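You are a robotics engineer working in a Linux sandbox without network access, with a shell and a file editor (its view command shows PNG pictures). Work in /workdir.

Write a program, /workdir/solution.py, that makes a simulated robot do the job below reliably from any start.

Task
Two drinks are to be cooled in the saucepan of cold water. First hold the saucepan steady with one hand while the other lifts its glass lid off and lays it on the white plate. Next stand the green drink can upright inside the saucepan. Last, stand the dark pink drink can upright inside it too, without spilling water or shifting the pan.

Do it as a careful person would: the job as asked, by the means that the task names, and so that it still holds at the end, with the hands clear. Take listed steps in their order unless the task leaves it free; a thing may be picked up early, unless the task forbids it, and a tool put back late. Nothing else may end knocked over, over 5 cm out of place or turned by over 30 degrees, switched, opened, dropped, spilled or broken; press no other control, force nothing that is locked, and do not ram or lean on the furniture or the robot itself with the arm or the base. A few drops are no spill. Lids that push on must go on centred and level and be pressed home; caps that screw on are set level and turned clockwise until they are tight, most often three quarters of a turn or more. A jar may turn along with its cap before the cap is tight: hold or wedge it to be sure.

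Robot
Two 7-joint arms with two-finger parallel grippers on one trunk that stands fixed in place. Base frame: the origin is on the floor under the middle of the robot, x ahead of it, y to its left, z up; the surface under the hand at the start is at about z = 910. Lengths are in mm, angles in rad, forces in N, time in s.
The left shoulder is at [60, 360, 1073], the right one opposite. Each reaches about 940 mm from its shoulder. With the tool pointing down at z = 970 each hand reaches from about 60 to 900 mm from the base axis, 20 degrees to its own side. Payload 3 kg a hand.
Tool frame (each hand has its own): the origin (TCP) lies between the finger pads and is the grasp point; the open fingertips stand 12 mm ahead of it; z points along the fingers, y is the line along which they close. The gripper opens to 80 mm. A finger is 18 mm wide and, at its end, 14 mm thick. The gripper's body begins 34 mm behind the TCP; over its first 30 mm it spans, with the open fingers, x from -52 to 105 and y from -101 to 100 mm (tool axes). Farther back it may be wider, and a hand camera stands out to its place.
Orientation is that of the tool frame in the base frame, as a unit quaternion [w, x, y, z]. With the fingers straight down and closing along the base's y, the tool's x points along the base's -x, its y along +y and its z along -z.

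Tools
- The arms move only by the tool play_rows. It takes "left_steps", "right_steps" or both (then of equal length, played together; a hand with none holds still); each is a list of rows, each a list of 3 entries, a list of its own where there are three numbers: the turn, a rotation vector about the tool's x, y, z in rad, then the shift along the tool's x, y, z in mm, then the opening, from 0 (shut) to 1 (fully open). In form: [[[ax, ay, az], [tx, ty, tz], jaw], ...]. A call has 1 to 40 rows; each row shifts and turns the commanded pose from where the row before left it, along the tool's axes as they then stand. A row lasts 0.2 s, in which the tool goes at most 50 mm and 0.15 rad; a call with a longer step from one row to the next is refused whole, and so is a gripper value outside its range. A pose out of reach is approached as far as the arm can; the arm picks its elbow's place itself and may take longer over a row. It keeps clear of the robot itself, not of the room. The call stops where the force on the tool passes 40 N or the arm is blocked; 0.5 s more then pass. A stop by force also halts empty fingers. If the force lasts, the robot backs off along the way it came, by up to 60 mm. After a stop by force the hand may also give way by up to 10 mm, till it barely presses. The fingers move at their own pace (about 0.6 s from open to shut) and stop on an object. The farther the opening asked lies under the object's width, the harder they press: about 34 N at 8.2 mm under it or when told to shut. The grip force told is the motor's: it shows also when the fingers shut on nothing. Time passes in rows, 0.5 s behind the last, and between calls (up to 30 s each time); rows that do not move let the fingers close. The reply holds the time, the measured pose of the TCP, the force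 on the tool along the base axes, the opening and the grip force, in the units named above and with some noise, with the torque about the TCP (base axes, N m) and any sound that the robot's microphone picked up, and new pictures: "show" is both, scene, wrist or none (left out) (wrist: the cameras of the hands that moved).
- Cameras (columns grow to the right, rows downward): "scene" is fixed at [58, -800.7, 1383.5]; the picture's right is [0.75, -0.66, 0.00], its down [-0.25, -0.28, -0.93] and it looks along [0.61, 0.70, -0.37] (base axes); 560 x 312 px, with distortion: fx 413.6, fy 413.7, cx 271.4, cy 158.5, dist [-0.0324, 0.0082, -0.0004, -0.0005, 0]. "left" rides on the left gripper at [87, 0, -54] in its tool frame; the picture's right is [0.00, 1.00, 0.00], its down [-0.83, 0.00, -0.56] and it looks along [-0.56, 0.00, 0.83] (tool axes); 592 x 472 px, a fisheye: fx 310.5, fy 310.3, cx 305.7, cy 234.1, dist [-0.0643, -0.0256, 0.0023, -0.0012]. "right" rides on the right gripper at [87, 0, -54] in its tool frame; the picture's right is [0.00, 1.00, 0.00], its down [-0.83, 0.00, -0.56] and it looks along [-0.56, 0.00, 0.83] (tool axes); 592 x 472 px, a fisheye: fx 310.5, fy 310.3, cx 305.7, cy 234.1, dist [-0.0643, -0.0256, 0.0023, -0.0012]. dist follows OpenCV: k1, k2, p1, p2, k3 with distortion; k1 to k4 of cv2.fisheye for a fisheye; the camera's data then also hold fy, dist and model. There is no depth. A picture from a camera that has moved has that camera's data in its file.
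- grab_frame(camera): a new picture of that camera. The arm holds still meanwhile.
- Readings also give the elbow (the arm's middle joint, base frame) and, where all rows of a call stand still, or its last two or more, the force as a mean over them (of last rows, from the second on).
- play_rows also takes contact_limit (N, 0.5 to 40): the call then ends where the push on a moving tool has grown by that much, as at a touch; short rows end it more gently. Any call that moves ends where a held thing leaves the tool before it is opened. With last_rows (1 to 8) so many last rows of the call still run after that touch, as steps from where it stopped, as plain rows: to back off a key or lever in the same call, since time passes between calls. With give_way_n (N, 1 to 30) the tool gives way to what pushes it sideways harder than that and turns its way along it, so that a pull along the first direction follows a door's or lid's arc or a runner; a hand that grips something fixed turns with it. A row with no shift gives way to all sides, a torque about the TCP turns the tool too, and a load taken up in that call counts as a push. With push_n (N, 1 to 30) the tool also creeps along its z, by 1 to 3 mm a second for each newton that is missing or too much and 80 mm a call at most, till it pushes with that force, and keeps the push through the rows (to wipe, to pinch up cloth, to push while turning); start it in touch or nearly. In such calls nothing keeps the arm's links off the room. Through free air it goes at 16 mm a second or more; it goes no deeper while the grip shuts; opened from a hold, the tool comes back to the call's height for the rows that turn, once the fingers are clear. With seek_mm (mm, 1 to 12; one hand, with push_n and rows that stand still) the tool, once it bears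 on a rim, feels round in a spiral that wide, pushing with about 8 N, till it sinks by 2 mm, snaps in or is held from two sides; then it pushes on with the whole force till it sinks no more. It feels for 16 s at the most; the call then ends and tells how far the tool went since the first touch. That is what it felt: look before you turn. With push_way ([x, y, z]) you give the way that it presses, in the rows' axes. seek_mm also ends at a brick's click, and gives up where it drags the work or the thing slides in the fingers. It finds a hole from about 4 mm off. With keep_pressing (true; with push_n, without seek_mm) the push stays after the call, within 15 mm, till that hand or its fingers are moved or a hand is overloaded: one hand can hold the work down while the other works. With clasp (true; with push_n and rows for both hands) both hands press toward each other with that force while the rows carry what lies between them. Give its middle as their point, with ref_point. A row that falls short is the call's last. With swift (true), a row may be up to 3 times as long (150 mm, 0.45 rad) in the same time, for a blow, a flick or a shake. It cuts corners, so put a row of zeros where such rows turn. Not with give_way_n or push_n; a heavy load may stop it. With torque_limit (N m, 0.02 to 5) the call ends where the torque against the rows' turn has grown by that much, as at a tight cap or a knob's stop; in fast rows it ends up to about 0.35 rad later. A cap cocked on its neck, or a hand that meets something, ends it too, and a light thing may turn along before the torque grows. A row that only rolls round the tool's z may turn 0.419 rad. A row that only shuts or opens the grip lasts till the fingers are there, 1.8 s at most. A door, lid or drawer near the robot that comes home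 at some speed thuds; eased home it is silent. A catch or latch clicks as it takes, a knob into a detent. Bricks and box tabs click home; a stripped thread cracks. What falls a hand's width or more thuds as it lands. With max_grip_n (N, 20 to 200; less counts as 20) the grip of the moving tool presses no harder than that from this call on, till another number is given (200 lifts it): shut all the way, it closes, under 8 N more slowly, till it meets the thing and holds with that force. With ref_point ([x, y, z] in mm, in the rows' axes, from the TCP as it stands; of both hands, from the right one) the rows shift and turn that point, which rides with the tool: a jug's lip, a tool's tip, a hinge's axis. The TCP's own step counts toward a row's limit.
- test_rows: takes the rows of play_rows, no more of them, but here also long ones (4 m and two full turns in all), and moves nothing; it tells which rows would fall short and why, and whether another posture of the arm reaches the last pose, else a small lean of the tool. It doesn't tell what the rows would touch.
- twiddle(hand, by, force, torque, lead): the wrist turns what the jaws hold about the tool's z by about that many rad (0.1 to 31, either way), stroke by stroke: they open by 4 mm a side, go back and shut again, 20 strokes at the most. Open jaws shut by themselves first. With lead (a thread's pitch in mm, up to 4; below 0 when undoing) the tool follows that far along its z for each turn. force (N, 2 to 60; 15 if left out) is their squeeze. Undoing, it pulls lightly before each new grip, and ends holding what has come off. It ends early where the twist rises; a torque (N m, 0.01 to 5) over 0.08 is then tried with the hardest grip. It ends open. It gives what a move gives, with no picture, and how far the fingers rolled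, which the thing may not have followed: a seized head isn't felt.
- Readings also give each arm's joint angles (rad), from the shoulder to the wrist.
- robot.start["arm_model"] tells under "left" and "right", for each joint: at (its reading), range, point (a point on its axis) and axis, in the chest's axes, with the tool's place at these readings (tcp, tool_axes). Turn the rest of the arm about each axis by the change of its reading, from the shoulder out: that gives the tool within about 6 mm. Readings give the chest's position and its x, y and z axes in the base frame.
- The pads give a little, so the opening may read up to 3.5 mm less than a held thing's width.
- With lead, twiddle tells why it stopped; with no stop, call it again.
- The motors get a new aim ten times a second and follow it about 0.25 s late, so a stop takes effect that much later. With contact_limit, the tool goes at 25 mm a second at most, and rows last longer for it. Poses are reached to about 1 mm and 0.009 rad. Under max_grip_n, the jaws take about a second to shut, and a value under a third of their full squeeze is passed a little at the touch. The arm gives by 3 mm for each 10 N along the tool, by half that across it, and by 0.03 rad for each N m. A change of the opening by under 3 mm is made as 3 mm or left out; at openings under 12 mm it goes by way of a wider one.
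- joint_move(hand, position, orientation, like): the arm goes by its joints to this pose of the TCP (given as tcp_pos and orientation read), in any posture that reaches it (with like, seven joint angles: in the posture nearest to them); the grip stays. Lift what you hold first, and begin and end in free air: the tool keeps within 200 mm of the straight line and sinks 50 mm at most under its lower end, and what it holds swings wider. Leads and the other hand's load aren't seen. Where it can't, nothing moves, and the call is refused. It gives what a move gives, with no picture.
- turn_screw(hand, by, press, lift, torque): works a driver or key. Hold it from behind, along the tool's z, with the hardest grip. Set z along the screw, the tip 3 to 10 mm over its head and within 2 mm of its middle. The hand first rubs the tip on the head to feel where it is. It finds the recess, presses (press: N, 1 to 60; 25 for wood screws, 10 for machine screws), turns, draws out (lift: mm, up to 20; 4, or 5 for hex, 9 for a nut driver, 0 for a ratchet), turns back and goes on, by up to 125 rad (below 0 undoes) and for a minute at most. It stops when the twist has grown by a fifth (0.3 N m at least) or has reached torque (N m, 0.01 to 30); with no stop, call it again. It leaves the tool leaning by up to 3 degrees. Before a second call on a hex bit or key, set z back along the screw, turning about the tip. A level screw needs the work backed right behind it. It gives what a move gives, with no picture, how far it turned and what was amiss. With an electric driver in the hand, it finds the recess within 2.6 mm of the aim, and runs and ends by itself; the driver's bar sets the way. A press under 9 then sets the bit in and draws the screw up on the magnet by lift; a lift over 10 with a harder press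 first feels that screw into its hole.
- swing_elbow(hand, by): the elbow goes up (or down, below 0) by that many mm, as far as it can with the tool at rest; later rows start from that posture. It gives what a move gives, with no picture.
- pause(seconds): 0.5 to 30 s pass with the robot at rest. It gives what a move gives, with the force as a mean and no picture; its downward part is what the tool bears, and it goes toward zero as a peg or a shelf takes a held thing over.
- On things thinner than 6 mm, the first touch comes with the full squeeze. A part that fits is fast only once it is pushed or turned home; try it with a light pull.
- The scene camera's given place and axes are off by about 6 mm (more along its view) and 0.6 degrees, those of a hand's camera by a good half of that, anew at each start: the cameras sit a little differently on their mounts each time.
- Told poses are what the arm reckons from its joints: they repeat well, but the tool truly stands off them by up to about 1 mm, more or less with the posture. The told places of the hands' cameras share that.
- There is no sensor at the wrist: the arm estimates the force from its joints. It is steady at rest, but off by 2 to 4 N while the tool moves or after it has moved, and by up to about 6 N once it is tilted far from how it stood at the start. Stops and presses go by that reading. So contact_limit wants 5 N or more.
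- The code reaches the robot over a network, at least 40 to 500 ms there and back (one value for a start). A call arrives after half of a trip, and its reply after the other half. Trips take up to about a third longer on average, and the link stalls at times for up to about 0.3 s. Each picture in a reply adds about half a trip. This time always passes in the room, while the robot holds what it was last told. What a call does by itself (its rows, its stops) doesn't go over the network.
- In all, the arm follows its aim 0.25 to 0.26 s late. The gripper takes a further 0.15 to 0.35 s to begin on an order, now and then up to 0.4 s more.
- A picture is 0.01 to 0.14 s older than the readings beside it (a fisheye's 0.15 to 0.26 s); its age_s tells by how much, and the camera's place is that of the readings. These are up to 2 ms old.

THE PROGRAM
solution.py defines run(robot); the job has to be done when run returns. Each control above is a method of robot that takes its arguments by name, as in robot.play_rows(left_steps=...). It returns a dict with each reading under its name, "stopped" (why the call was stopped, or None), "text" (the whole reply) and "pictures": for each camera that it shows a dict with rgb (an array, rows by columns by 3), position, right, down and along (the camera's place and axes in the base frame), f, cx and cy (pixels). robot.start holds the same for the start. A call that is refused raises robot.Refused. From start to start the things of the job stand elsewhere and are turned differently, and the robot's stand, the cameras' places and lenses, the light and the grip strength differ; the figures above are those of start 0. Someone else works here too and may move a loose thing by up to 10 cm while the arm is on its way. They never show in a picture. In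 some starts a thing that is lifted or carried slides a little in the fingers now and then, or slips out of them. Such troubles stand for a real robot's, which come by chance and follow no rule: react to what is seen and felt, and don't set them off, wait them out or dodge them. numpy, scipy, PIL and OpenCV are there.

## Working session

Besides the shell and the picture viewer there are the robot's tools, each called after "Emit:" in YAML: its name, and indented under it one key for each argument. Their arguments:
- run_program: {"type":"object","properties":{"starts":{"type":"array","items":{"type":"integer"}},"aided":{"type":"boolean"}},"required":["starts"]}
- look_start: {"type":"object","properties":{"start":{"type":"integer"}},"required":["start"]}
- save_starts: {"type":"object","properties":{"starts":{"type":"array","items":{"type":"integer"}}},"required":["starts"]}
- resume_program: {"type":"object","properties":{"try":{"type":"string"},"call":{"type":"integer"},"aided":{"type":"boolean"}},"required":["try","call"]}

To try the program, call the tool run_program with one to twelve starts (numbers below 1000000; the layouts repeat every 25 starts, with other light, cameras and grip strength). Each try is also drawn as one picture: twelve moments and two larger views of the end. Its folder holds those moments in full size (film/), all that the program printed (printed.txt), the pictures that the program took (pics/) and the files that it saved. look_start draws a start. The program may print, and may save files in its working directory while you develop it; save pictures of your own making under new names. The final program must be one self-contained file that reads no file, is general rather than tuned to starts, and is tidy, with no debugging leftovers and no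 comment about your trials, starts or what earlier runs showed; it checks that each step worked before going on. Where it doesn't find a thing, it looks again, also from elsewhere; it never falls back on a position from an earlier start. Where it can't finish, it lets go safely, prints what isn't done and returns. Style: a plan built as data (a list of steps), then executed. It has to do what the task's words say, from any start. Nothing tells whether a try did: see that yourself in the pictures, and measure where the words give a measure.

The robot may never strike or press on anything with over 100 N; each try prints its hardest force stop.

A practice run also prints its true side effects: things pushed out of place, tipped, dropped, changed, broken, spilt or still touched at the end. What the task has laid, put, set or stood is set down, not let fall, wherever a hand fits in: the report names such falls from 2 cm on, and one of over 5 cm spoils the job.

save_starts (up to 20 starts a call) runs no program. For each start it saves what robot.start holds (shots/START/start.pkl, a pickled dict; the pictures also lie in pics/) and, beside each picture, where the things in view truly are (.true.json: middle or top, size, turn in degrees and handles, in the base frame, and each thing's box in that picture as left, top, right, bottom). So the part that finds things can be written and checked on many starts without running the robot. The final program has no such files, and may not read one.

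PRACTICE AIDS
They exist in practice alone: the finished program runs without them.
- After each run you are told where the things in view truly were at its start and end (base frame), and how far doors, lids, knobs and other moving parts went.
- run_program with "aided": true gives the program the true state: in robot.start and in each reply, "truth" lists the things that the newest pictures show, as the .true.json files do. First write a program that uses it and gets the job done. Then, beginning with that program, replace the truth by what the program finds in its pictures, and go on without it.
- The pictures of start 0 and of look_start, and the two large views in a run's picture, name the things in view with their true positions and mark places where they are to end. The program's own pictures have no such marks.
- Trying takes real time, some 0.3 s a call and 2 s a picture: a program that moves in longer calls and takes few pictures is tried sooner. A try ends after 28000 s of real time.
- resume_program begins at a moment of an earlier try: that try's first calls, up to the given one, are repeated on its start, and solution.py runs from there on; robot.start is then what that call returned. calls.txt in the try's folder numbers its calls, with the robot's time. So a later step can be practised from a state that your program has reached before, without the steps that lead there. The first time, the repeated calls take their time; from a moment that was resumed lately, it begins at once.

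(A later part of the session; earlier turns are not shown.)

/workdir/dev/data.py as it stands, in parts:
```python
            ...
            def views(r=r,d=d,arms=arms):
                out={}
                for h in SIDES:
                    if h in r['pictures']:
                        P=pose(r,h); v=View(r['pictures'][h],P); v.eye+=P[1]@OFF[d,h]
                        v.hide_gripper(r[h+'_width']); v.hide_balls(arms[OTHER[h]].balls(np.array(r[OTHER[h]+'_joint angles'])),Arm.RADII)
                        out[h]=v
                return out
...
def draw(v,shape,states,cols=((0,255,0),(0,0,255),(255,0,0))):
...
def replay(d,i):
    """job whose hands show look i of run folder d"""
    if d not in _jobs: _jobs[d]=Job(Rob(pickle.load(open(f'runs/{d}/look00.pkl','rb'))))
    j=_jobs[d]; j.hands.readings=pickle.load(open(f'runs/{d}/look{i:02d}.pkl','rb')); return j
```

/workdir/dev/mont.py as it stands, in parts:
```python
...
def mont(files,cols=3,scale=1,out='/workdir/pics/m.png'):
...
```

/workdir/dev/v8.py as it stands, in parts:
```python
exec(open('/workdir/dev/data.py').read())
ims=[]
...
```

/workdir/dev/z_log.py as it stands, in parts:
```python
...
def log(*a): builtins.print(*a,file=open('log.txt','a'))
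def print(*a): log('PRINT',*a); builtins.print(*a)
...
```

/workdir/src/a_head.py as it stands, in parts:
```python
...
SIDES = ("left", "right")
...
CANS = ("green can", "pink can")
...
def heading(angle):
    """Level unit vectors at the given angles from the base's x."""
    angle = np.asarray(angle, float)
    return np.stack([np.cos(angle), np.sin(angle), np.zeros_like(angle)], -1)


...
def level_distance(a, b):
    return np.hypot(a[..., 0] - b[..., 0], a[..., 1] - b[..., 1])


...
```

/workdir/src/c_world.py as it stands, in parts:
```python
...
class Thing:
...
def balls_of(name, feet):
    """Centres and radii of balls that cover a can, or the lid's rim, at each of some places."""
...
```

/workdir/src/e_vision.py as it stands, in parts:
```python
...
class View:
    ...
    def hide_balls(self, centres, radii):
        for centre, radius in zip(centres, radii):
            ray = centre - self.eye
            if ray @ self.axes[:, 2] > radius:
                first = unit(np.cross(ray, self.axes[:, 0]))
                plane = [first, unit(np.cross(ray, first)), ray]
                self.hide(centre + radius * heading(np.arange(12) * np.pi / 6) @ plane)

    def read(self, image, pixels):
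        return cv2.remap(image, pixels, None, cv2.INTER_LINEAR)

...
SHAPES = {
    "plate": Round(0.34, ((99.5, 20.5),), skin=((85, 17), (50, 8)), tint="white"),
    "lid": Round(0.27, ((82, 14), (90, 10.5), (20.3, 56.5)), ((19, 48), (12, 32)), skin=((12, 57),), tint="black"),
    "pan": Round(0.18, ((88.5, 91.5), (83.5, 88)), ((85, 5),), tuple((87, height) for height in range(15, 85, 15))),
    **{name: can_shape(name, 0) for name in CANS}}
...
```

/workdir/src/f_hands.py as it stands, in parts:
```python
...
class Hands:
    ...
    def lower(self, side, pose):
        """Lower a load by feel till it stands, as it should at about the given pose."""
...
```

```bash
cd /workdir && cat src/f_hands.py
```

```text
# ---------------------------------------------------------------- moving the hands

class Hands:
    """Turns poses into the robot's calls and keeps its newest readings."""

    ROW_TIME = 0.2

    def __init__(self, robot):
        self.robot = robot
        self.readings = robot.start
        self.opening = {side: JAW_SPAN for side in SIDES}

    def pose(self, side):
        w, x, y, z = self.readings[f"{side}_orientation"]
        return np.array(self.readings[f"{side}_tcp_pos"], float), Rotation.from_quat([x, y, z, w]).as_matrix()

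    def posture(self, side):
        return np.array(self.readings[f"{side}_joint angles"], float)

    def width(self, side):
        return self.readings[f"{side}_width"]

    def row(self, side, turn=(0, 0, 0), shift=(0, 0, 0)):
        return [list(map(float, turn)), list(map(float, shift)), self.opening[side] / JAW_SPAN]

    def pictures(self):
        """Pictures from both hands, taken at rest since they last moved."""
        if not self.readings.get("pictures"):
            self.readings = self.robot.play_rows(left_steps=[self.row("left")], right_steps=[self.row("right")],
                                                 show="wrist")
        return {side: self.readings["pictures"][side] for side in SIDES}

    def play(self, side, rows, **options):
        """Play rows, 40 to a call; returns why the robot stopped, or None."""
        for first in range(0, len(rows), 40):
            self.readings = self.robot.play_rows(**{f"{side}_steps": rows[first:first + 40]}, **options)
            if self.readings["stopped"]:
                return self.readings["stopped"].split(";")[0]
        return None

    def move(self, side, poses, speed, **options):
        """Go in straight, eased legs through poses; returns why the robot stopped, or None."""
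        rows, start = [], self.pose(side)
        for end in poses:
            turn = np.linalg.norm(turn_between(start[1], end[1]))
            count = 1 + int(max(np.linalg.norm(end[0] - start[0]) / (speed * self.ROW_TIME), turn / 0.09))
            shares = np.arange(1, count + 1) / count
            last = start
            for share in shares - 0.08 * np.sin(2 * np.pi * shares):
                now = between(start, end, share)
                rows.append(self.row(side, turn_between(last[1], now[1]) @ last[1], (now[0] - last[0]) @ last[1]))
                last = now
            start = end
        return self.play(side, rows, **options)

    def go(self, side, poses, speed=140.0, **options):
        """Move through poses and make sure that the last one was reached."""
        stopped = self.move(side, poses, speed, **options)
        if stopped or np.linalg.norm(self.pose(side)[0] - poses[-1][0]) > 6:
            raise Trouble(f"the {side} hand was held up: {stopped or 'it fell short'}")

    def grip(self, side, opening, **options):
        """Open or shut the fingers and return how far apart they end."""
        self.opening[side] = float(min(opening, JAW_SPAN))
        self.play(side, [self.row(side)] * 3, **options)
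        return self.width(side)

    def swing(self, side, pose, posture):
        """Go to a pose by the joints; returns False if the robot refuses that."""
        x, y, z, w = Rotation.from_matrix(pose[1]).as_quat().tolist()
        try:
            self.readings = self.robot.joint_move(hand=side, position=pose[0].tolist(),
                                                  orientation=[w, x, y, z], like=posture.tolist())
        except self.robot.Refused:
            return False
        if self.readings["stopped"]:
            raise Trouble(f"the {side} arm was stopped: {self.readings['stopped']}")
        return True

    def lower(self, side, pose):
        """Lower a load by feel till it stands, as it should at about the given pose."""
        def height():
            return self.pose(side)[0][2] - pose[0][2]

        if height() > 14:
            self.move(side, [lifted(pose, 14)], 25, contact_limit=7)
        for _ in range(4):
            before = height()
            stopped = self.move(side, [lifted(pose, -20)], 7, contact_limit=6)
            if height() < 5 or before - height() < 4:
                break
        if not stopped or height() > 35:
            raise Trouble("the load did not come to stand where it should")
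```

```bash
cd /workdir && cat src/g_job.py
```

```text
# ---------------------------------------------------------------- the job

# The openings between which the fingers have a good grip on a thing.
GRIP_WIDTHS = {"pan": (14, 29), "lid": (36, 43), **dict.fromkeys(CANS, (55, 61))}


class Job:
    """What the robot can do and check, and what it knows."""

    def __init__(self, robot):
        self.hands = Hands(robot)
        self.arms = {side: Arm(side, robot.start) for side in SIDES}
        self.world = World()
        self.rng = np.random.default_rng(0)
        self.held = {}  # side: name of the thing in that hand
        self.offsets = {side: camera_offset(View(picture, self.hands.pose(side)))
                        for side, picture in self.hands.pictures().items()}

    # Looking

    def view(self, side):
        view = View(self.hands.pictures()[side], self.hands.pose(side))
        view.eye += view.tool[1] @ self.offsets[side]
        view.hide_gripper(self.hands.width(side))
        view.hide_balls(self.balls(OTHER[side]), Arm.RADII)
        return view

    def views(self):
        return [self.view(side) for side in SIDES]

    def look(self, load_balls=((), ())):
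        """Update the places of all things that no hand holds; returns the names of those in sight."""
        world, views = self.world, self.views()
        for view in views:
            view.hide_balls(*load_balls)
        loose = world.others(*self.held.values())
        sighted = {name for name in loose if not (name == "pan" and world.covered()) and track(world, views, name)}
        if "pan" in loose:
            pan, stayed = world.things["pan"], "lid" in sighted and world.apart("pan", "lid") < 6
            if world.covered():
                pan.foot = at_height(world.things["lid"].foot, COUNTER_Z)
            if (track_handle(pan, views) or stayed) and world.covered():
                sighted.add("pan")
        return sighted

    def find(self, *names):
        """Make sure where some things are, if need be by looking from other places."""
        sighted = self.look()
        for name in names:
            last = self.world.things[name].foot
            sides = sorted(SIDES, key=lambda side: level_distance(self.arms[side].shoulder, last))
            for side, spread in zip(sides * 2, (0, 0, 150, 150)):
                if name not in sighted:
                    self.watch(side, last + spread * heading(self.rng.uniform(-np.pi, np.pi)))
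                    sighted |= self.look()
                if name not in sighted and seek(self.world, self.views(), name):
                    sighted |= self.look()
            if name not in sighted:
                raise Trouble(f"the {name} is not to be found")

    def load_foot(self, motion):
        """Where the foot of a carried thing is, if it has not slid in the fingers."""
        (position, axes), (grasp, grasp_axes) = self.hands.pose(motion.side), motion.poses["grasp"]
        return position + axes @ grasp_axes.T @ (motion.origin.foot - grasp)

    def load_picture(self, motion):
        return unrolled(self.view(motion.side), motion.name, self.load_foot(motion))

    # Moving

    def balls(self, side):
        return self.arms[side].balls(self.hands.posture(side))

    def foresee(self, side, poses, name=None):
        """Make sure that an arm can pass through poses, touching nothing but the named thing."""
        arm = self.arms[side]
        legs = [(position[None], axes[None]) for position, axes in [self.hands.pose(side), *poses]]
        postures, reached = arm.follow(self.hands.posture(side)[None], legs, 6)
        balls = arm.balls(postures[0])
        gaps = np.minimum(self.world.arm_gap(balls, but=name),
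                          ball_gap(balls, Arm.RADII, self.balls(OTHER[side]), Arm.RADII) - MIN_ARM_GAP / 2)
        if not reached[0] or gaps.min() < min(0, gaps[0] - 1):
            raise Trouble(f"the way planned for the {side} arm is not free")

    def travel(self, side, goal):
        """Bring an arm through free air to a posture, in pieces that leave no doubt of the way."""
        arm, hands = self.arms[side], self.hands
        route = plan_route(self.world, arm, hands.posture(side), goal, self.balls(OTHER[side]), self.rng)
        for start, end in zip(route, route[1:]):
            for posture in np.linspace(start, end, 2 + int(np.abs(end - start)[:6].max() / 0.9))[1:]:
                if not hands.swing(side, arm.pose(posture), posture):
                    poses = [arm.pose(step) for step in np.linspace(hands.posture(side), posture, 5)[1:]]
                    self.foresee(side, poses)
                    hands.go(side, poses)

    def watch(self, side, point, other_track=()):
        """Put a hand where its camera sees a point, clear of the other arm and its coming track."""
        other = np.vstack([self.arms[OTHER[side]].balls(posture)
                           for posture in [self.hands.posture(OTHER[side]), *other_track]])
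        self.travel(side, plan_lookout(self.world, self.arms[side], self.hands.posture(side), point, other, self.rng))

    def draw_in(self, side):
        """Take a hand up and toward its shoulder, where there is room whatever stands ahead."""
        (position, axes), shoulder = self.hands.pose(side), self.arms[side].shoulder
        reach = max(350, level_distance(position, shoulder) - 110)
        spot = at_height(shoulder + reach * heading(bearing(position - shoulder)), COUNTER_Z + 400)
        self.hands.go(side, [(spot, turned(UP, self.rng.uniform(-0.3, 0.3)) @ axes)])

    # Handling

    def aim(self, motion, leeway):
        """Look again and shift a motion's grasp onto its thing, by no more than a leeway."""
        if motion.name not in self.look():
            raise Trouble(f"the {motion.name} is not where it was")
        thing, origin, grasp = self.world.things[motion.name], motion.origin, motion.poses["grasp"][0]
        shift = thing.foot + turned(UP, thing.yaw - origin.yaw) @ (grasp - origin.foot) - grasp
        if np.linalg.norm(shift) > leeway:
            raise Trouble(f"the {motion.name} has moved")
        motion.shift(TAKE + ("raised", "aloft"), shift)
        motion.origin = replace(thing)

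    def aim_at_place(self, motion):
        """Shift a transfer's end to where its thing now belongs; returns by how much."""
        places = self.world.places_for(motion.name)
        shift = places[motion.choice % len(places)] - motion.place
        motion.shift(("above",) + LEAVE, shift)
        motion.place = motion.place + shift
        return np.linalg.norm(shift)

    def close_in(self, motion, waypoint, leeway, **options):
        self.aim(motion, leeway)
        self.foresee(motion.side, motion.through(waypoint, "grasp", *CARRY, *LEAVE), motion.name)
        self.hands.go(motion.side, motion.through(waypoint), **options)

    def take(self, motion):
        """Go to a thing, looking at it again at each stage, and grip it."""
        hands, side, name = self.hands, motion.side, motion.name
        self.travel(side, motion.entry)
        self.close_in(motion, "near", leeway=25, speed=140)
        self.close_in(motion, "grasp", leeway=15, speed=25, contact_limit=9)
        if name in CANS:
            self.close_in(motion, "grasp", leeway=7, speed=25)
        hands.grip(side, 0, max_grip_n=20 if name == "pan" else 45)
        self.held[side] = name
        self.world.things[name].trust = 0.0
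        self.check_grip(motion)

    def check_grip(self, motion):
        least, most = GRIP_WIDTHS[motion.name]
        if not least < self.hands.width(motion.side) < most:
            raise Trouble(f"the grip on the {motion.name} is not sound")

    def carry(self, motion):
        """Carry a gripped thing to its place and let go; on trouble, set it back where it stood."""
        hands, side, name = self.hands, motion.side, motion.name
        gripped, passed, slide = self.load_picture(motion), [], 0
        try:
            self.aim_at_place(motion)
            feet = carried_path(motion.poses) + motion.origin.foot - motion.poses["grasp"][0]
            if self.world.load_gap(name, feet).min() < 0:
                raise Trouble(f"something stands in the way of the {name}")
            hands.go(side, motion.through("raised"), 25)
            slide = slide_between(gripped, self.load_picture(motion))
            self.check_grip(motion)
            if slide > 8:
                raise Trouble(f"the {name} has slid in the fingers")
            passed += motion.through("raised")
            hands.go(side, motion.through("aloft"), 90)
            self.check_grip(motion)
            passed += motion.through("aloft", "via")
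            hands.go(side, motion.through("via", "above"), 130)
            passed += motion.through("above")
            slide = max(slide, slide_between(gripped, self.load_picture(motion)))
            self.line_up(motion, slide)
            passed += motion.through("above")
            hands.lower(side, lifted(motion.poses["down"], slide))
        except Trouble:
            if hands.width(side) > 15:
                hands.move(side, passed[::-1], 90)
                hands.lower(side, lifted(motion.poses["grasp"], slide))
            raise
        self.world.things[name].foot = motion.place
        self.release(side, motion.through("off", "away"))

    def line_up(self, motion, slide):
        """Look at a carried thing's place once more, and bring the thing right over it."""
        side, name = motion.side, motion.name
        sighted = self.look(balls_of(name, self.load_foot(motion) - slide * UP))
        if name in CANS and "pan" not in sighted:
            raise Trouble("the pan is not where it was")
        hop = 35 * (self.aim_at_place(motion) > 10 and name in CANS)
        way = [lifted(self.hands.pose(side), hop), lifted(motion.poses["above"], hop), motion.poses["above"]]
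        self.foresee(side, way + motion.through(*LEAVE), name)
        self.hands.go(side, way, 90)

    def release(self, side, way):
        self.hands.grip(side, JAW_SPAN)
        self.held.pop(side, None)
        self.hands.move(side, way, 70)

    def let_go(self):
        """Open both hands and bring them up into free air."""
        for side in sorted(SIDES, key=lambda side: -self.hands.pose(side)[0][2]):
            way = ()
            if not in_free_air(self.world, self.balls(side)):
                way = plan_retreat(self.world, self.arms[side], self.hands.posture(side),
                                   self.balls(OTHER[side]), self.rng)
            self.release(side, way)

    # The steps and their checks

    def survey(self):
        """Look for what is still unknown, from where the hands are and from new places."""
        world, views = self.world, self.views()
        for side in SIDES:
            if world.edge is None:
                self.draw_in(side)
            else:
                abreast = self.arms[side].shoulder + self.rng.uniform(-350, 350) * np.cross(UP, world.inward)
                self.watch(side, abreast + (300 - world.depth(abreast)) * world.inward)
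        views += self.views()
        for name in ("lid", "plate", *CANS):
            if name not in world.things:
                seek(world, views, name)
        if "lid" in world.things:
            pan = Thing(at_height(world.things["lid"].foot, COUNTER_Z))
            if track_handle(pan, views):
                world.things["pan"] = pan
        if len(world.things) > 2:
            find_counter(world, views)

    def knows_all(self):
        return len(self.world.things) == len(SHAPES) and self.world.edge is not None

    def uncover(self):
        things = self.world.things
        self.find("pan", "plate")
        hold, transfer = plan_lid_move(self.world, self.arms, self.rng)
        self.watch(transfer.side, things["pan"].foot, hold.track)
        self.take(hold)
        self.take(transfer)
        self.check_grip(hold)
        self.carry(transfer)
        self.watch(transfer.side, things["plate"].foot, hold.track)
        self.release(hold.side, hold.through("near", "hover"))

    def lid_on_plate(self):
        self.find("lid")
        return self.world.apart("lid", "plate") < 25

    def cool(self, name):
        motion = plan_can_move(self.world, self.arms, name, self.rng)
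        self.watch(OTHER[motion.side], self.world.things["pan"].foot, motion.track)
        self.take(motion)
        self.carry(motion)

    def stands_in_pan(self, name):
        """Whether a can stands upright in the pan and leaves room for the other one."""
        self.find(name, "pan")
        return self.world.in_pan(name) and (self.world.in_pan(MATE[name]) or self.world.apart(name, "pan") > 20)

    def clear_hands(self):
        for side, name in zip(SIDES, sorted(("plate", "pan"), key=lambda name: -self.world.things[name].foot[1])):
            self.watch(side, self.world.things[name].foot)

    def hands_clear(self):
        return all(headroom(self.world, self.balls(side)) > 0 and self.hands.pose(side)[0][2] > FREE_Z + 150
                   for side in SIDES)


@dataclass
class Step:
    words: str
    act: Callable
    check: Callable
    things: tuple = ()


PLAN = [
    Step("find the pan, the plate and the cans", Job.survey, Job.knows_all),
    Step("hold the pan and lay its lid on the plate", Job.uncover, Job.lid_on_plate),
    Step("stand the green can in the pan", Job.cool, Job.stands_in_pan, ("green can",)),
    Step("stand the pink can in the pan", Job.cool, Job.stands_in_pan, ("pink can",)),
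    Step("take the hands clear", Job.clear_hands, Job.hands_clear),
]
ATTEMPTS = 12


def perform(job, step):
    """Work at a step until its check holds; returns whether it does."""
    for attempt in range(ATTEMPTS + 1):
        try:
            if step.check(job, *step.things):
                return True
            if attempt < ATTEMPTS:
                step.act(job, *step.things)
        except Trouble as trouble:
            print(f"Trying to {step.words}: {trouble}.")
            if job.knows_all():
                job.let_go()
    return False


def run(robot):
    """Execute the plan, then go through it once more to see that all of it still holds."""
    job = Job(robot)
    for _ in range(2):
        for index, step in enumerate(PLAN):
            if not perform(job, step):
                print("Not done: " + "; ".join(rest.words for rest in PLAN[index:]) + ".")
                return
    print("Done: the lid lies on the plate and both cans stand in the pan.")
```

```bash
cd /workdir && cat dev/z_log.py dev/data.py dev/ck.sh dev/ed.py dev/bt.py dev/mont.py; ls dev runs | head -120
```

```text
import pickle, time, traceback, builtins
np.set_printoptions(precision=1,suppress=True,linewidth=200)
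_n=[0]
def log(*a): builtins.print(*a,file=open('log.txt','a'))
def print(*a): log('PRINT',*a); builtins.print(*a)
def _truth(r):
    T={}
    for o in r.get('truth') or []:
        if 'foot_top_z' not in o: continue
        f=np.array([*o['centre'][:2],o['foot_top_z'][0]]); y=np.radians(o['yaw'])
        k={'saucepan lid':'lid','saucepan':'pan','greasy plate':'plate','drink can':'can'}.get(o['name'])
        if k: T.setdefault(k,[]).append((f-83*heading(y)*(k=='pan'),y,o['tilt']))
    return T
_look=Job.look
def look(self,*a):
    old={n:t.foot for n,t in self.world.things.items()}; s=_look(self,*a); T=_truth(self.hands.readings); m=''
    for n,t in self.world.things.items():
        m+=f" {n[:3].upper() if n in s else n[:3]}({t.foot[0]:.0f},{t.foot[1]:.0f}"+(f",{np.degrees(t.yaw):.0f}d" if n=='pan' else '')+')'
        if level_distance(old[n],t.foot)>15: m+='MOVED'
        if n in s and n.split()[-1] in T: e=min(np.linalg.norm(f-t.foot) for f,_,_ in T[n.split()[-1]]); m+=f"e{e:.0f}"+'!BAD'*bool(e>15)
    log('LOOK',_n[0]-1,traceback.extract_stack()[-2].name,m); return s
Job.look=look
_fs=Job.foresee
def foresee(self,*a):
    try: _fs(self,*a)
    except Trouble as e:
        L=e.__traceback__.tb_next.tb_frame.f_locals; log('FORESEE',L['reached'],L['gaps'].min(),L['gaps'].argmin(),len(L['gaps']),'world',self.world.arm_gap(L['balls'],but=L['name']).min()); raise
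Job.foresee=foresee
def _wrap(name,fmt):
    f=globals()[name]
    def g(*a,**k):
        o=f(*a,**k); log(name.upper(),fmt(o,*a)); return o
    globals()[name]=g
def _d(m):
    R=m.poses['grasp'][1]; return f"{m.side} {m.name} c{m.cost:.1f} lean{np.degrees(np.arccos(-R[2,2])):.0f} sl{np.degrees(np.arcsin(R[2,1])):.0f} cam{R[2,0]:.1f}"
_wrap('plan_lid_move',lambda o,*a:_d(o[0])+' / '+_d(o[1])); _wrap('plan_can_move',lambda o,*a:_d(o)); _wrap('slide_between',lambda o,*a:o)
_wrap('seek',lambda o,w,v,n:(n,bool(o),w.things.get(n))); _wrap('find_counter',lambda o,w,v:(bool(o),w.edge,w.edge and np.degrees(bearing(w.inward))))
class Log:
    def __init__(s,r): s.r=r; s.start=r.start; s.Refused=r.Refused; s.save(r.start)
    def save(s,o): pickle.dump(dict(o),open(f'look{_n[0]:02d}.pkl','wb')); _n[0]+=1
    def __getattr__(s,n):
        def f(**k):
            h=k.get('hand') or ('left' if 'left_steps' in k else 'right')
            try: o=getattr(s.r,n)(**k)
            except s.Refused as e: log('REFUSED',n,h,e); raise
            if 'show' in k: s.save(o); return o
            who=[x.name for x in traceback.extract_stack() if x.name not in ('f','play','move','go','swing')][-1]
            log(f"  {o['time_s']} {who} {h[0]}",o[h+'_tcp_pos'],'F',o[h+'_contact_force'],'w',o[h+'_width'],o[h+'_grasp_force'],('dq %.2f'%np.abs(np.subtract(k['like'],o[h+'_joint angles'])).max()) if 'like' in k else '',('STOP '+o['stopped'][:40]) if o['stopped'] else '',[a for a,b in o.items() if a not in s.start and not any(x in a for x in ('allow','mean','stopped'))] or '',o.get('sound') or '')
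            return o
        return f
_run=run
def run(robot):
    try: _run(Log(robot))
    except Exception: print('CRASH',traceback.format_exc())
exec(open('/workdir/dev/lib.py').read())
import cam
from mont import mont
def pose(r,side):
    w,x,y,z=r[side+'_orientation']; return np.array(r[side+'_tcp_pos']),Rotation.from_quat([x,y,z,w]).as_matrix()
OFF=pickle.load(open('dev/off.pkl','rb'))
def episodes(which=None):
    for d in sorted(glob.glob('runs/00[45]_start*')):
        s=int(d.split('start')[1])
        if which and s not in which: continue
        st,w=true_world(s); arms={h:Arm(h,st) for h in SIDES}; T=dict(w.things); tilt={}
        for f in sorted(glob.glob(d+'/look*.pkl')):
            r=pickle.load(open(f,'rb')); cans=[]; tag=r['tag']; seen=set()
            if tag=='fail': break
            for o in r['truth']:
                if 'foot_top_z' not in o: continue
                p=np.array([*o['centre'][:2],o['foot_top_z'][0]])
                if o['name']=='saucepan lid': T['lid']=Thing(p); seen.add('lid')
                if o['name']=='saucepan': y=np.radians(o['yaw']); T['pan']=Thing(p-83*heading(y),y); seen.add('pan')
                if o['name']=='greasy plate': T['plate']=Thing(p); seen.add('plate')
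                if o['name']=='drink can': cans.append(p)
            cur=tag.split(' ',1)[1] if tag.endswith('can') else CANS[0]; oth=CANS[1-CANS.index(cur)]
            for p in cans:
                n=oth if level_distance(p,T[oth].foot)<15 else cur
                T[n]=Thing(p); seen.add(n)
            def views(r=r,d=d,arms=arms):
                out={}
                for h in SIDES:
                    if h in r['pictures']:
                        P=pose(r,h); v=View(r['pictures'][h],P); v.eye+=P[1]@OFF[d,h]
                        v.hide_gripper(r[h+'_width']); v.hide_balls(arms[OTHER[h]].balls(np.array(r[OTHER[h]+'_joint angles'])),Arm.RADII)
                        out[h]=v
                return out
            yield s,tag,r,dict(T),seen,views
def draw(v,shape,states,cols=((0,255,0),(0,0,255),(255,0,0))):
    im=v.camera['rgb'][:,:,::-1].copy(); im=np.uint8(255*(im/255)**.7); im[v.free==0]//=2
    for st,c in zip(states,cols):
        class Spy:
            eye=v.eye
            def match(s,P,t,g):
                for u in v.project(P)[0]: cv2.circle(im,tuple(np.int32(u*8)),10,c,-1,cv2.LINE_AA,3)
                return v.match(P,t,g)
            def tint(s,*a): return v.tint(*a)
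        shape.judge(Spy(),np.array([st],float),1)
    return im
class Rob:
    def __init__(s,r): s.start=r
_jobs={}
def replay(d,i):
    """job whose hands show look i of run folder d"""
    if d not in _jobs: _jobs[d]=Job(Rob(pickle.load(open(f'runs/{d}/look00.pkl','rb'))))
    j=_jobs[d]; j.hands.readings=pickle.load(open(f'runs/{d}/look{i:02d}.pkl','rb')); return j
for d in runs/$1_*; do echo "== $d $(grep SLIDE $d/log.txt | awk '{printf "%s ",$2}') | maxdq $(grep -o 'dq [0-9.]*' $d/log.txt | sort -k2 -n | tail -1) | maxerr $(grep -oE '\)(MOVED)?e[0-9]+' $d/log.txt | sed 's/.*e//' | sort -n | tail -1)"; grep -E "BAD|REFUSED|MOVED|FORESEE|reach|CRASH|False" $d/log.txt | cut -c1-200 | head -${2:-4};  grep STOP $d/log.txt | grep -v lower | cut -c1-170; done
def sub(f,a,b):
    f='/workdir/src/'+f
    s=open(f).read(); assert s.count(a)==1,(f,a,s.count(a)); open(f,'w').write(s.replace(a,b))
import glob,sys
s=''.join(open(f).read() for f in sorted(glob.glob('/workdir/src/[a-y]_*.py')))
open('/workdir/solution.py','w').write(s+('' if 'final' in sys.argv else open('/workdir/dev/z_log.py').read()))
compile(s,'s','exec')
import sys,cv2,numpy as np
def mont(files,cols=3,scale=1,out='/workdir/pics/m.png'):
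    ims=[]
    for f in files:
        im=cv2.imread(f) if isinstance(f,str) else f
        im=cv2.resize(im,None,fx=scale,fy=scale,interpolation=cv2.INTER_CUBIC if scale>1 else cv2.INTER_AREA)
        if isinstance(f,str): cv2.putText(im,f.split('/')[-1],(5,15),0,0.5,(0,255,255),1)
        ims.append(im)
    H=max(i.shape[0] for i in ims);W=max(i.shape[1] for i in ims)
    rows=(len(ims)+cols-1)//cols
    c=np.zeros((rows*H,cols*W,3),np.uint8)
    for k,i in enumerate(ims): c[k//cols*H:k//cols*H+i.shape[0],k%cols*W:k%cols*W+i.shape[1]]=i
    cv2.imwrite(out,c)
if __name__=='__main__': mont(sys.argv[3:],int(sys.argv[1]),float(sys.argv[2]))
dev:
base0.py
bt.py
cam.py
ck.sh
data.py
ed.py
fing.pkl
kin0.py
lib.py
m1.py
m2.py
m3.py
m4.py
mont.py
off.pkl
resa.pkl
resb.pkl
t2.py
tplan.py
v1.py
v10.py
v2.py
v3.py
v4.py
v5.py
v6.py
v7.py
v7s.py
v8.py
v9.py
z_log.py
z_truth.py

runs:
002_start0
004_start0
005_start1
005_start12
005_start14
005_start16
005_start2
005_start20
005_start24
005_start3
005_start4
005_start5
005_start6
005_start7
006_start2
006_start20
007_start2
008_start12
008_start14
008_start16
008_start20
008_start6
008_start7
009_start0
009_start13
009_start24
009_start7
010_start12
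010_start14
010_start15
010_start16
010_start24
010_start31
010_start4
010_start8
011_start10
011_start11
011_start17
011_start18
011_start19
011_start21
011_start25
011_start26
011_start3
011_start30
011_start38
011_start9
012_start1022
012_start107020
012_start2023
012_start218001
012_start30002
012_start329009
012_start41004
012_start52005
012_start63007
012_start74012
012_start85013
012_start96016
```

```bash
cd /workdir && cat dev/lib.py dev/tplan.py; ls runs/012_start1022 | head -20; ls runs/012_start1022/film; grep -n "" runs/012_start1022/log.txt | sed -n 75,115p | cut -c1-200
```

```text
import glob, json, pickle, time, sys
exec(compile(''.join(open(f).read() for f in sorted(glob.glob('/workdir/src/[a-y]_*.py'))),'sol','exec'))
np.set_printoptions(precision=2,suppress=True,linewidth=170)
TAB=[780,730,630,730,730,730,730,780,730,780,730,730,780,830,730,730,580,780,780,630,830,730,780,730,780]
def start_truth(s):
    out={}
    for c in ('scene','left','right'):
        for o in json.load(open(f'/workdir/shots/{s}/pics/000_{c}.true.json'))['things']:
            if 'centre' in o: out[(o['name'],tuple(o['centre']))]=o
    return list(out.values())
def true_world(s):
    import cam
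    st=pickle.load(open(f'/workdir/shots/{s}/start.pkl','rb')); w=World(); cans=[]
    for o in start_truth(s):
        f=np.array([*o['centre'][:2],o.get('foot_top_z',[0])[0]])
        if o['name']=='saucepan lid': w.things['lid']=Thing(f); w.things['pan']=Thing(at_height(f,910),np.radians(o['yaw']))
        if o['name']=='greasy plate': w.things['plate']=Thing(f)
        if o['name']=='drink can':
            g=0
            for p in st['pictures'].values():
                uv=cam.project(p,f+np.random.uniform([-15,-15,15],[15,15,100],(200,3))).astype(int); H,W=p['rgb'].shape[:2]
                px=p['rgb'][uv[:,1].clip(0,H-1),uv[:,0].clip(0,W-1)].astype(float); g+=(px[:,1]-px[:,0]).mean()
            cans.append((g,f))
    w.inward=heading(np.pi/4 if s%25==20 else 0.); w.edge=TAB[s%25]-360
    cans.sort(key=lambda c:-c[0]); w.things['green can']=Thing(cans[0][1]); w.things['pink can']=Thing(cans[1][1])
    return st,w
def descr(m):
    R=m.poses['grasp'][1]
    return f"{m.side[0]} c{m.cost:.1f} lean{np.degrees(np.arccos(-R[2,2])):.0f} sl{np.degrees(np.arcsin(R[2,1])):.0f} cam{R[2,0]:.1f}"+(f" h{m.poses['via'][0][2]:.0f}" if 'via' in m.poses else '')
exec(open('/workdir/dev/lib.py').read())
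for s in map(int,sys.argv[1:]):
    st,w=true_world(s); arms={h:Arm(h,st) for h in SIDES}; rng=np.random.default_rng(0); t=time.time(); m=f'{s:2d}'
    try:
        h,tr=plan_lid_move(w,arms,rng); g=ball_gap(arms[tr.side].balls(tr.track),Arm.RADII,arms[h.side].balls(h.track[0]),Arm.RADII).min(); m+=f' hold {descr(h)} lid {descr(tr)} gap{g:.0f}'
    except Trouble as e: m+=' NOLID'
    w.things['lid']=Thing(w.places_for('lid')[0])
    for c in CANS:
        try: mo=plan_can_move(w,arms,c,rng); w.things[c]=Thing(mo.place); m+=' | '+descr(mo)
        except Trouble as e: m+=' | NONE'
    print(m.replace(' sl0','').replace(' sl-0',''),'%.0fs'%(time.time()-t),flush=True)
calls.txt
film
film.png
log.txt
look00.pkl
look01.pkl
look02.pkl
look03.pkl
look04.pkl
look05.pkl
look06.pkl
look07.pkl
look08.pkl
look09.pkl
look10.pkl
look11.pkl
look12.pkl
look13.pkl
look14.pkl
look15.pkl
00_0s.png
01_28s.png
02_48s.png
03_76s.png
04_97s.png
05_127s.png
06_149s.png
07_188s.png
08_225s.png
09_284s.png
10_336s.png
11_396s.png
75:  149.3 carry r [929.0, -246.8, 1051.7] F [-0.9, -1.0, -1.7] w 57.2 28.1    
76:SLIDE_BETWEEN 0.0
77:  152.5 carry r [873.7, -256.0, 1162.1] F [-0.9, -1.2, 1.8] w 9.4 0.0  STOP stopped in row 7 (right hand): the held   
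78:PRINT Trying to stand the pink can in the pan: the right hand was held up: stopped in row 7 (right hand): the held thing left the tool.
79:  153.8 grip l [471.1, 110.3, 1351.2] F [-3.1, -1.1, 3.0] w 80.1 0.0    
80:  155.9 grip r [873.8, -255.9, 1162.3] F [-0.5, -1.3, 2.0] w 80.1 0.1    
81:LOOK 22 find  LID(573,182) pla(578,181) GRE(601,-126) pin(931,-246) PAN(565,-126,-122d)
82:  159.3 travel r [687.9, -235.1, 1274.3] F [-0.9, -0.4, -0.6] w 80.1 0.1 dq 0.01   
83:LOOK 23 find  LID(574,182) pla(578,181) GRE(601,-126) pin(931,-246) PAN(565,-127,-122d)
84:SEEK ('pink can', False, Thing(foot=array([ 931.4, -246.4,  910. ]), yaw=0.0, trust=0.0))
85:  163.4 travel l [683.2, 79.6, 1360.0] F [-4.0, -0.8, 0.5] w 80.1 0.1 dq 0.01   
86:LOOK 24 find  lid(574,182) pla(578,181) GRE(601,-126) pin(931,-246) PAN(564,-127,-118d)
87:SEEK ('pink can', False, Thing(foot=array([ 931.4, -246.4,  910. ]), yaw=0.0, trust=0.0))
88:  167.7 travel r [787.4, -285.3, 1255.2] F [-1.4, -1.3, 1.1] w 80.1 0.1 dq 0.02   
89:LOOK 25 find  lid(574,182) pla(578,181) GRE(601,-126) pin(931,-246) PAN(564,-127,-121d)
90:SEEK ('pink can', False, Thing(foot=array([ 931.4, -246.4,  910. ]), yaw=0.0, trust=0.0))
91:  172.1 travel l [747.3, 132.2, 1250.1] F [-1.5, -0.5, 0.3] w 80.1 0.1 dq 0.01   
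92:LOOK 26 find  lid(574,182) pla(578,181) GRE(601,-126) pin(931,-246) PAN(564,-127,-121d)
93:SEEK ('pink can', False, Thing(foot=array([ 931.4, -246.4,  910. ]), yaw=0.0, trust=0.0))
94:PRINT Trying to stand the pink can in the pan: the pink can is not to be found.
95:  176.4 grip r [786.9, -284.9, 1254.7] F [-1.7, -1.1, 1.0] w 80.1 0.0    
96:  177.7 grip l [748.2, 132.5, 1250.2] F [-1.0, -1.1, -0.1] w 80.1 0.1    
97:LOOK 27 find  lid(574,182) pla(578,181) GRE(601,-126) pin(931,-246) PAN(564,-134,-121d)
98:  180.4 travel r [720.4, -208.2, 1254.9] F [-1.6, -0.7, 0.4] w 80.1 0.1 dq 0.01   
99:LOOK 28 find  lid(574,182) PLA(578,181) GRE(601,-126) pin(931,-246) PAN(564,-130,-121d)
100:SEEK ('pink can', False, Thing(foot=array([ 931.4, -246.4,  910. ]), yaw=0.0, trust=0.0))
101:  183.9 travel l [731.5, 47.4, 1267.5] F [-1.7, 2.0, 0.7] w 80.1 0.0 dq 0.01   
102:LOOK 29 find  lid(574,182) pla(578,181) GRE(601,-126) pin(931,-246) PAN(563,-129,-121d)
103:SEEK ('pink can', False, Thing(foot=array([ 931.4, -246.4,  910. ]), yaw=0.0, trust=0.0))
104:  187.9 travel r [660.4, -224.0, 1334.8] F [-0.6, -0.4, 0.6] w 80.1 0.1 dq 0.03   
105:LOOK 30 find  LID(574,182) pla(578,181) GRE(601,-126) pin(931,-246) PAN(563,-130,-119d)
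106:SEEK ('pink can', False, Thing(foot=array([ 931.4, -246.4,  910. ]), yaw=0.0, trust=0.0))
107:  191.6 travel l [671.8, 89.4, 1372.2] F [-3.5, -0.5, 1.1] w 80.1 0.1 dq 0.02   
108:LOOK 31 find  LID(574,182) pla(578,181) GRE(599,-126) pin(931,-246) PAN(565,-127,-119d)
109:SEEK ('pink can', False, Thing(foot=array([ 931.4, -246.4,  910. ]), yaw=0.0, trust=0.0))
110:PRINT Trying to stand the pink can in the pan: the pink can is not to be found.
111:  195.3 grip l [671.4, 90.0, 1372.4] F [-3.1, -1.5, 2.4] w 80.1 0.1    
112:  196.6 grip r [660.1, -223.8, 1334.8] F [-0.4, 0.2, 0.5] w 80.1 0.2    
113:LOOK 32 find  LID(574,182) pla(578,181) GRE(600,-126) pin(931,-246) PAN(563,-126,-121d)
114:  199.4 travel r [687.2, -250.0, 1293.6] F [-1.9, -1.5, 0.4] w 80.1 0.0 dq 0.11   
115:LOOK 33 find  lid(574,182) pla(578,181) GRE(600,-126) pin(931,-246) PAN(563,-126,-121d)
```

```bash
cd /workdir && grep -n "" runs/012_start107020/log.txt | sed -n 1,70p | cut -c1-190
```

```text
1:  1.9 draw_in l [390.3, 475.6, 1309.7] F [0.0, 0.0, -1.4] w 80.0 0.0    
2:  3.6 draw_in r [401.1, -59.9, 1309.5] F [1.9, 0.2, -0.8] w 80.0 0.0    
3:SEEK ('lid', True, Thing(foot=array([631.5, 211.2, 996. ]), yaw=0.0, trust=0.0))
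4:SEEK ('plate', True, Thing(foot=array([346.1, 664.8, 910. ]), yaw=0.0, trust=0.0))
5:SEEK ('green can', True, Thing(foot=array([635. , 506.2, 910. ]), yaw=0.0, trust=0.0))
6:SEEK ('pink can', True, Thing(foot=array([877.4, 497.3, 910. ]), yaw=0.0, trust=0.0))
7:FIND_COUNTER (True, np.float64(464.5497085210059), np.float64(44.9008187345703))
8:LOOK 1 find  LID(630,211) PLA(346,664) GRE(635,507) PIN(872,495) PAN(630,211,-20d)
9:LOOK 1 find  LID(632,210) PLA(346,664) GRE(635,507) PIN(873,495) PAN(632,210,-20d)
10:PLAN_LID_MOVE right pan c2.9 lean51 sl-51 cam0.1 / left lid c0.4 lean0 sl0 cam0.0
11:  18.7 travel l [581.4, 283.7, 1282.8] F [-1.7, 2.4, 0.7] w 80.0 0.1 dq 0.02   
12:  21.9 travel r [580.4, 76.9, 1239.6] F [-2.5, -0.5, 2.2] w 80.0 0.0 dq 0.02   
13:  25.1 travel r [779.5, 66.5, 1164.3] F [-2.1, -1.2, 2.1] w 80.0 0.1 dq 0.03   
14:LOOK 2 aim  LID(632,214) PLA(346,664) GRE(635,511) PIN(877,502) PAN(632,214,-18d)
15:  28.3 close_in r [795.5, 103.2, 1038.6] F [-2.3, -0.2, 3.6] w 80.0 0.1    
16:LOOK 3 aim  LID(632,215) PLA(306,712)MOVED GRE(635,511) PIN(877,507) PAN(632,215,-18d)
17:  33.9 close_in r [819.5, 152.7, 993.9] F [-3.8, -1.2, 2.4] w 80.0 0.0    
18:  37.2 grip r [819.5, 152.6, 992.7] F [-4.2, 0.0, 2.6] w 20.3 18.6    
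19:  38.8 travel l [632.6, 209.9, 1164.8] F [0.2, 2.5, 1.6] w 80.0 0.1 dq 0.12   
20:LOOK 4 aim  LID(632,216) pla(306,712) GRE(635,511) pin(877,507) pan(632,215,-18d)
21:  42.1 close_in l [631.9, 215.6, 1111.8] F [0.7, 1.1, 0.5] w 80.0 0.1    
22:LOOK 5 aim  LID(633,216) pla(306,712) GRE(635,511) pin(877,507) pan(632,215,-18d)
23:  47.6 close_in l [633.2, 216.5, 1042.1] F [-0.4, 0.0, 1.3] w 80.0 0.1    
24:  49.7 grip l [633.3, 216.3, 1042.5] F [-1.4, -0.1, 1.1] w 40.2 23.3    
25:  52.8 carry l [632.5, 215.8, 1069.8] F [-0.2, 0.1, -4.6] w 40.2 23.3    
26:SLIDE_BETWEEN 0.0
27:  54.9 carry l [632.5, 215.5, 1074.3] F [-0.1, -0.3, -4.6] w 40.2 23.4    
28:  60.4 carry l [307.3, 713.3, 1073.3] F [1.4, 0.5, -3.8] w 40.2 23.0    
29:SLIDE_BETWEEN 0.5
30:LOOK 8 line_up  lid(633,216) pla(306,712) GRE(635,511) PIN(877,507) pan(632,215,-18d)
31:  63.2 line_up l [305.9, 712.2, 1074.3] F [1.5, 1.1, -4.4] w 40.2 22.6    
32:  68.2 lower l [305.8, 712.3, 982.9] F [0.7, 0.2, -1.3] w 40.2 22.6    
33:  71.0 lower l [305.9, 712.4, 975.9] F [-0.5, 0.3, -2.9] w 40.2 23.4  STOP stopped in row 10 (left hand): the force  
34:  72.7 lower l [305.6, 711.7, 975.8] F [-0.8, -0.1, -2.0] w 40.2 23.2  STOP stopped in row 5 (left hand): the force   
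35:  74.4 grip l [305.6, 711.8, 975.8] F [-0.4, 0.4, -0.5] w 80.0 0.1    
36:  78.1 release l [305.3, 711.5, 1165.2] F [0.1, 1.4, -1.7] w 80.0 0.0    
37:  80.1 travel l [261.6, 782.8, 1290.6] F [1.5, 0.8, -0.8] w 80.0 0.1 dq 0.04   
38:  82.8 grip r [820.3, 153.1, 992.5] F [-2.2, -0.4, 2.0] w 80.0 0.1    
39:  86.7 release r [780.4, 75.7, 1164.8] F [-3.5, 0.2, 2.5] w 80.0 0.0    
40:LOOK 9 find  LID(307,712) pla(306,712) GRE(635,511) PIN(877,509) PAN(629,222,-21d)
41:LOOK 9 find  LID(307,712) pla(306,712) GRE(635,511) PIN(877,509) PAN(629,222,-21d)
42:PLAN_CAN_MOVE left green can c1.0 lean14 sl0 cam-0.2
43:  97.2 travel r [630.6, -14.7, 1259.8] F [1.1, -0.1, 2.1] w 80.0 0.1 dq 0.02   
44:  99.0 travel l [472.4, 682.8, 1236.4] F [0.4, 1.1, 0.8] w 80.0 0.0 dq 0.06   
45:  100.7 travel l [611.0, 496.8, 1165.2] F [-1.3, 1.8, 1.0] w 80.0 0.1 dq 0.05   
46:LOOK 10 aim  LID(307,712) PLA(351,664)MOVED GRE(637,510) PIN(880,500) PAN(635,214,-22d)
47:  103.6 close_in l [621.3, 500.4, 1087.2] F [0.4, 1.2, -0.1] w 80.0 0.0    
48:LOOK 11 aim  LID(307,712) PLA(354,665) GRE(637,511) PIN(880,500) PAN(634,215,-22d)
49:  109.3 close_in l [636.5, 510.6, 1018.3] F [0.2, -0.1, 0.0] w 80.0 0.1    
50:LOOK 12 aim  LID(307,712) PLA(355,662) GRE(637,511) PIN(880,500) PAN(634,214,-22d)
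51:  111.7 close_in l [636.3, 510.8, 1019.6] F [0.0, -0.1, -0.5] w 80.0 0.0    
52:  113.7 grip l [636.8, 510.7, 1019.8] F [0.2, 1.1, 1.7] w 57.6 22.8    
53:  116.8 carry l [636.6, 510.3, 1046.8] F [-0.5, 0.1, -4.9] w 57.6 22.5    
54:SLIDE_BETWEEN 0.5
55:  119.8 carry l [637.0, 510.3, 1149.1] F [0.4, 1.4, -5.8] w 57.6 22.9    
56:  123.2 carry l [665.2, 196.6, 1147.8] F [0.0, 1.2, -4.2] w 57.5 22.7    
57:SLIDE_BETWEEN 0.0
58:LOOK 15 line_up  LID(307,712) PLA(355,662) gre(637,511) pin(880,500) PAN(634,215,-22d)
59:  126.0 line_up l [665.3, 196.8, 1148.4] F [0.0, 0.4, -4.3] w 57.5 21.9    
60:  131.8 lower l [665.3, 196.4, 1039.0] F [0.5, 1.1, -2.7] w 57.5 22.3    
61:  135.4 lower l [665.5, 197.0, 1024.8] F [0.0, 1.3, -2.6] w 57.5 22.7  STOP stopped in row 14 (left hand): the force  
62:  137.1 grip l [665.5, 197.1, 1024.8] F [0.1, 1.1, -0.1] w 80.0 0.1    
63:  139.9 release l [647.8, 206.8, 1165.5] F [1.0, 0.6, -1.9] w 80.0 0.0    
64:LOOK 16 find  LID(307,712) PLA(354,663) GRE(667,195) PIN(880,500) PAN(634,215,-19d)
65:LOOK 16 find  LID(307,712) PLA(354,663) GRE(667,195) PIN(880,500) PAN(634,215,-19d)
66:PLAN_CAN_MOVE left pink can c1.7 lean42 sl0 cam-0.7
67:  144.6 travel r [549.9, -55.4, 1352.2] F [-0.5, 1.7, 3.1] w 80.0 0.1 dq 0.01   
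68:  146.9 travel l [811.5, 465.6, 1165.1] F [-0.9, -0.1, -1.5] w 80.0 0.1 dq 0.01   
69:LOOK 17 aim  LID(307,712) pla(354,663) GRE(667,195) PIN(880,499) PAN(634,216,-19d)
70:  150.0 close_in l [835.9, 476.5, 1075.9] F [-0.7, -0.3, -0.4] w 80.0 0.1    
```

```bash
cd /workdir && cat > dev/data2.py <<'EOF'
exec(open('/workdir/dev/data.py').read())
import re,os
def looks(d):
    """(index, caller, job, true things, held, load balls) for each look of an aided run"""
    T={}; seen=set()
    for line in open(f'runs/{d}/log.txt'):
        if not line.startswith('LOOK'): continue
        i=int(line.split()[1]); who=line.split()[2]
        if i in seen: continue
        seen.add(i)
        est={n:np.array([float(x) for x in re.search(n[:3]+r'\((-?\d+),(-?\d+)',line.lower()).groups()]+[910.]) for n in CANS}
        j=replay(d,i); r=j.hands.readings
        if not T: truths=[pickle.load(open(f'runs/{d}/look{k:02d}.pkl','rb')).get('truth') or [] for k in range(i)]
        else: truths=[]
        for o in sum(truths,[])+list(r.get('truth') or []):
            if 'foot_top_z' not in o: continue
            p=np.array([*o['centre'][:2],o['foot_top_z'][0]]); y=np.radians(o['yaw'])
            if o['name']=='saucepan lid': T['lid']=Thing(p)
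            if o['name']=='saucepan': T['pan']=Thing(p-83*heading(y),y)
            if o['name']=='greasy plate': T['plate']=Thing(p)
            if o['name']=='drink can':
                T[min(CANS,key=lambda n:level_distance(est[n],p)) if p[2]<925 else 'carried']=Thing(p)
        held={}; load=((),())
        for h in SIDES:
            w=r[h+'_width']
            if 14<w<29: held[h]='pan'
            if 36<w<43: held[h]='lid'; load=balls_of('lid',T['lid'].foot)
            if 55<w<61:
                held[h]=CANS[0] if level_distance(est[CANS[0]],T['pan'].foot)>70 else CANS[1]; load=balls_of(held[h],T['carried'].foot)
        yield i,who,j,{k:replace(v) for k,v in T.items() if k!='carried'},held,load
def aided(pat='0*'):
    return [os.path.basename(d) for d in sorted(glob.glob('runs/'+pat)) if os.path.exists(d+'/log.txt') and os.path.exists(d+'/look00.pkl') and 'LOOK' in open(d+'/log.txt').read() and pickle.load(open(d+'/look00.pkl','rb')).get('truth')]
def hidden_views(j,load):
    V=j.views()
    for v in V: v.hide_balls(*load)
    return V
EOF
cat > dev/w1.py <<'EOF'
exec(open('/workdir/dev/data2.py').read())
print(aided())
ims=[]
for d in aided('01[01]*')[::2][:9]:
    for i,who,j,T,held,load in looks(d):
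        if who=='line_up' and 'lid' in held.values():
            V=hidden_views(j,load); v=V[SIDES.index([h for h in held if held[h]=='lid'][0])]
            ims.append(draw(v,SHAPES['plate'],[np.append(T['plate'].foot,0)])); break
mont(ims,3,0.9)
EOF
rm -f pics/m.png; OMP_NUM_THREADS=1 python3 dev/w1.py
```

```text
['005_start1', '005_start12', '005_start14', '005_start16', '005_start2', '005_start20', '005_start24', '005_start3', '005_start4', '005_start5', '005_start6', '005_start7', '007_start2', '008_start12', '008_start14', '008_start16', '008_start20', '008_start6', '008_start7', '010_start12', '010_start14', '010_start15', '010_start16', '010_start24', '010_start31', '010_start4', '010_start8', '011_start10', '011_start11', '011_start17', '011_start18', '011_start19', '011_start21', '011_start25', '011_start26', '011_start3', '011_start30', '011_start38', '011_start9']
```

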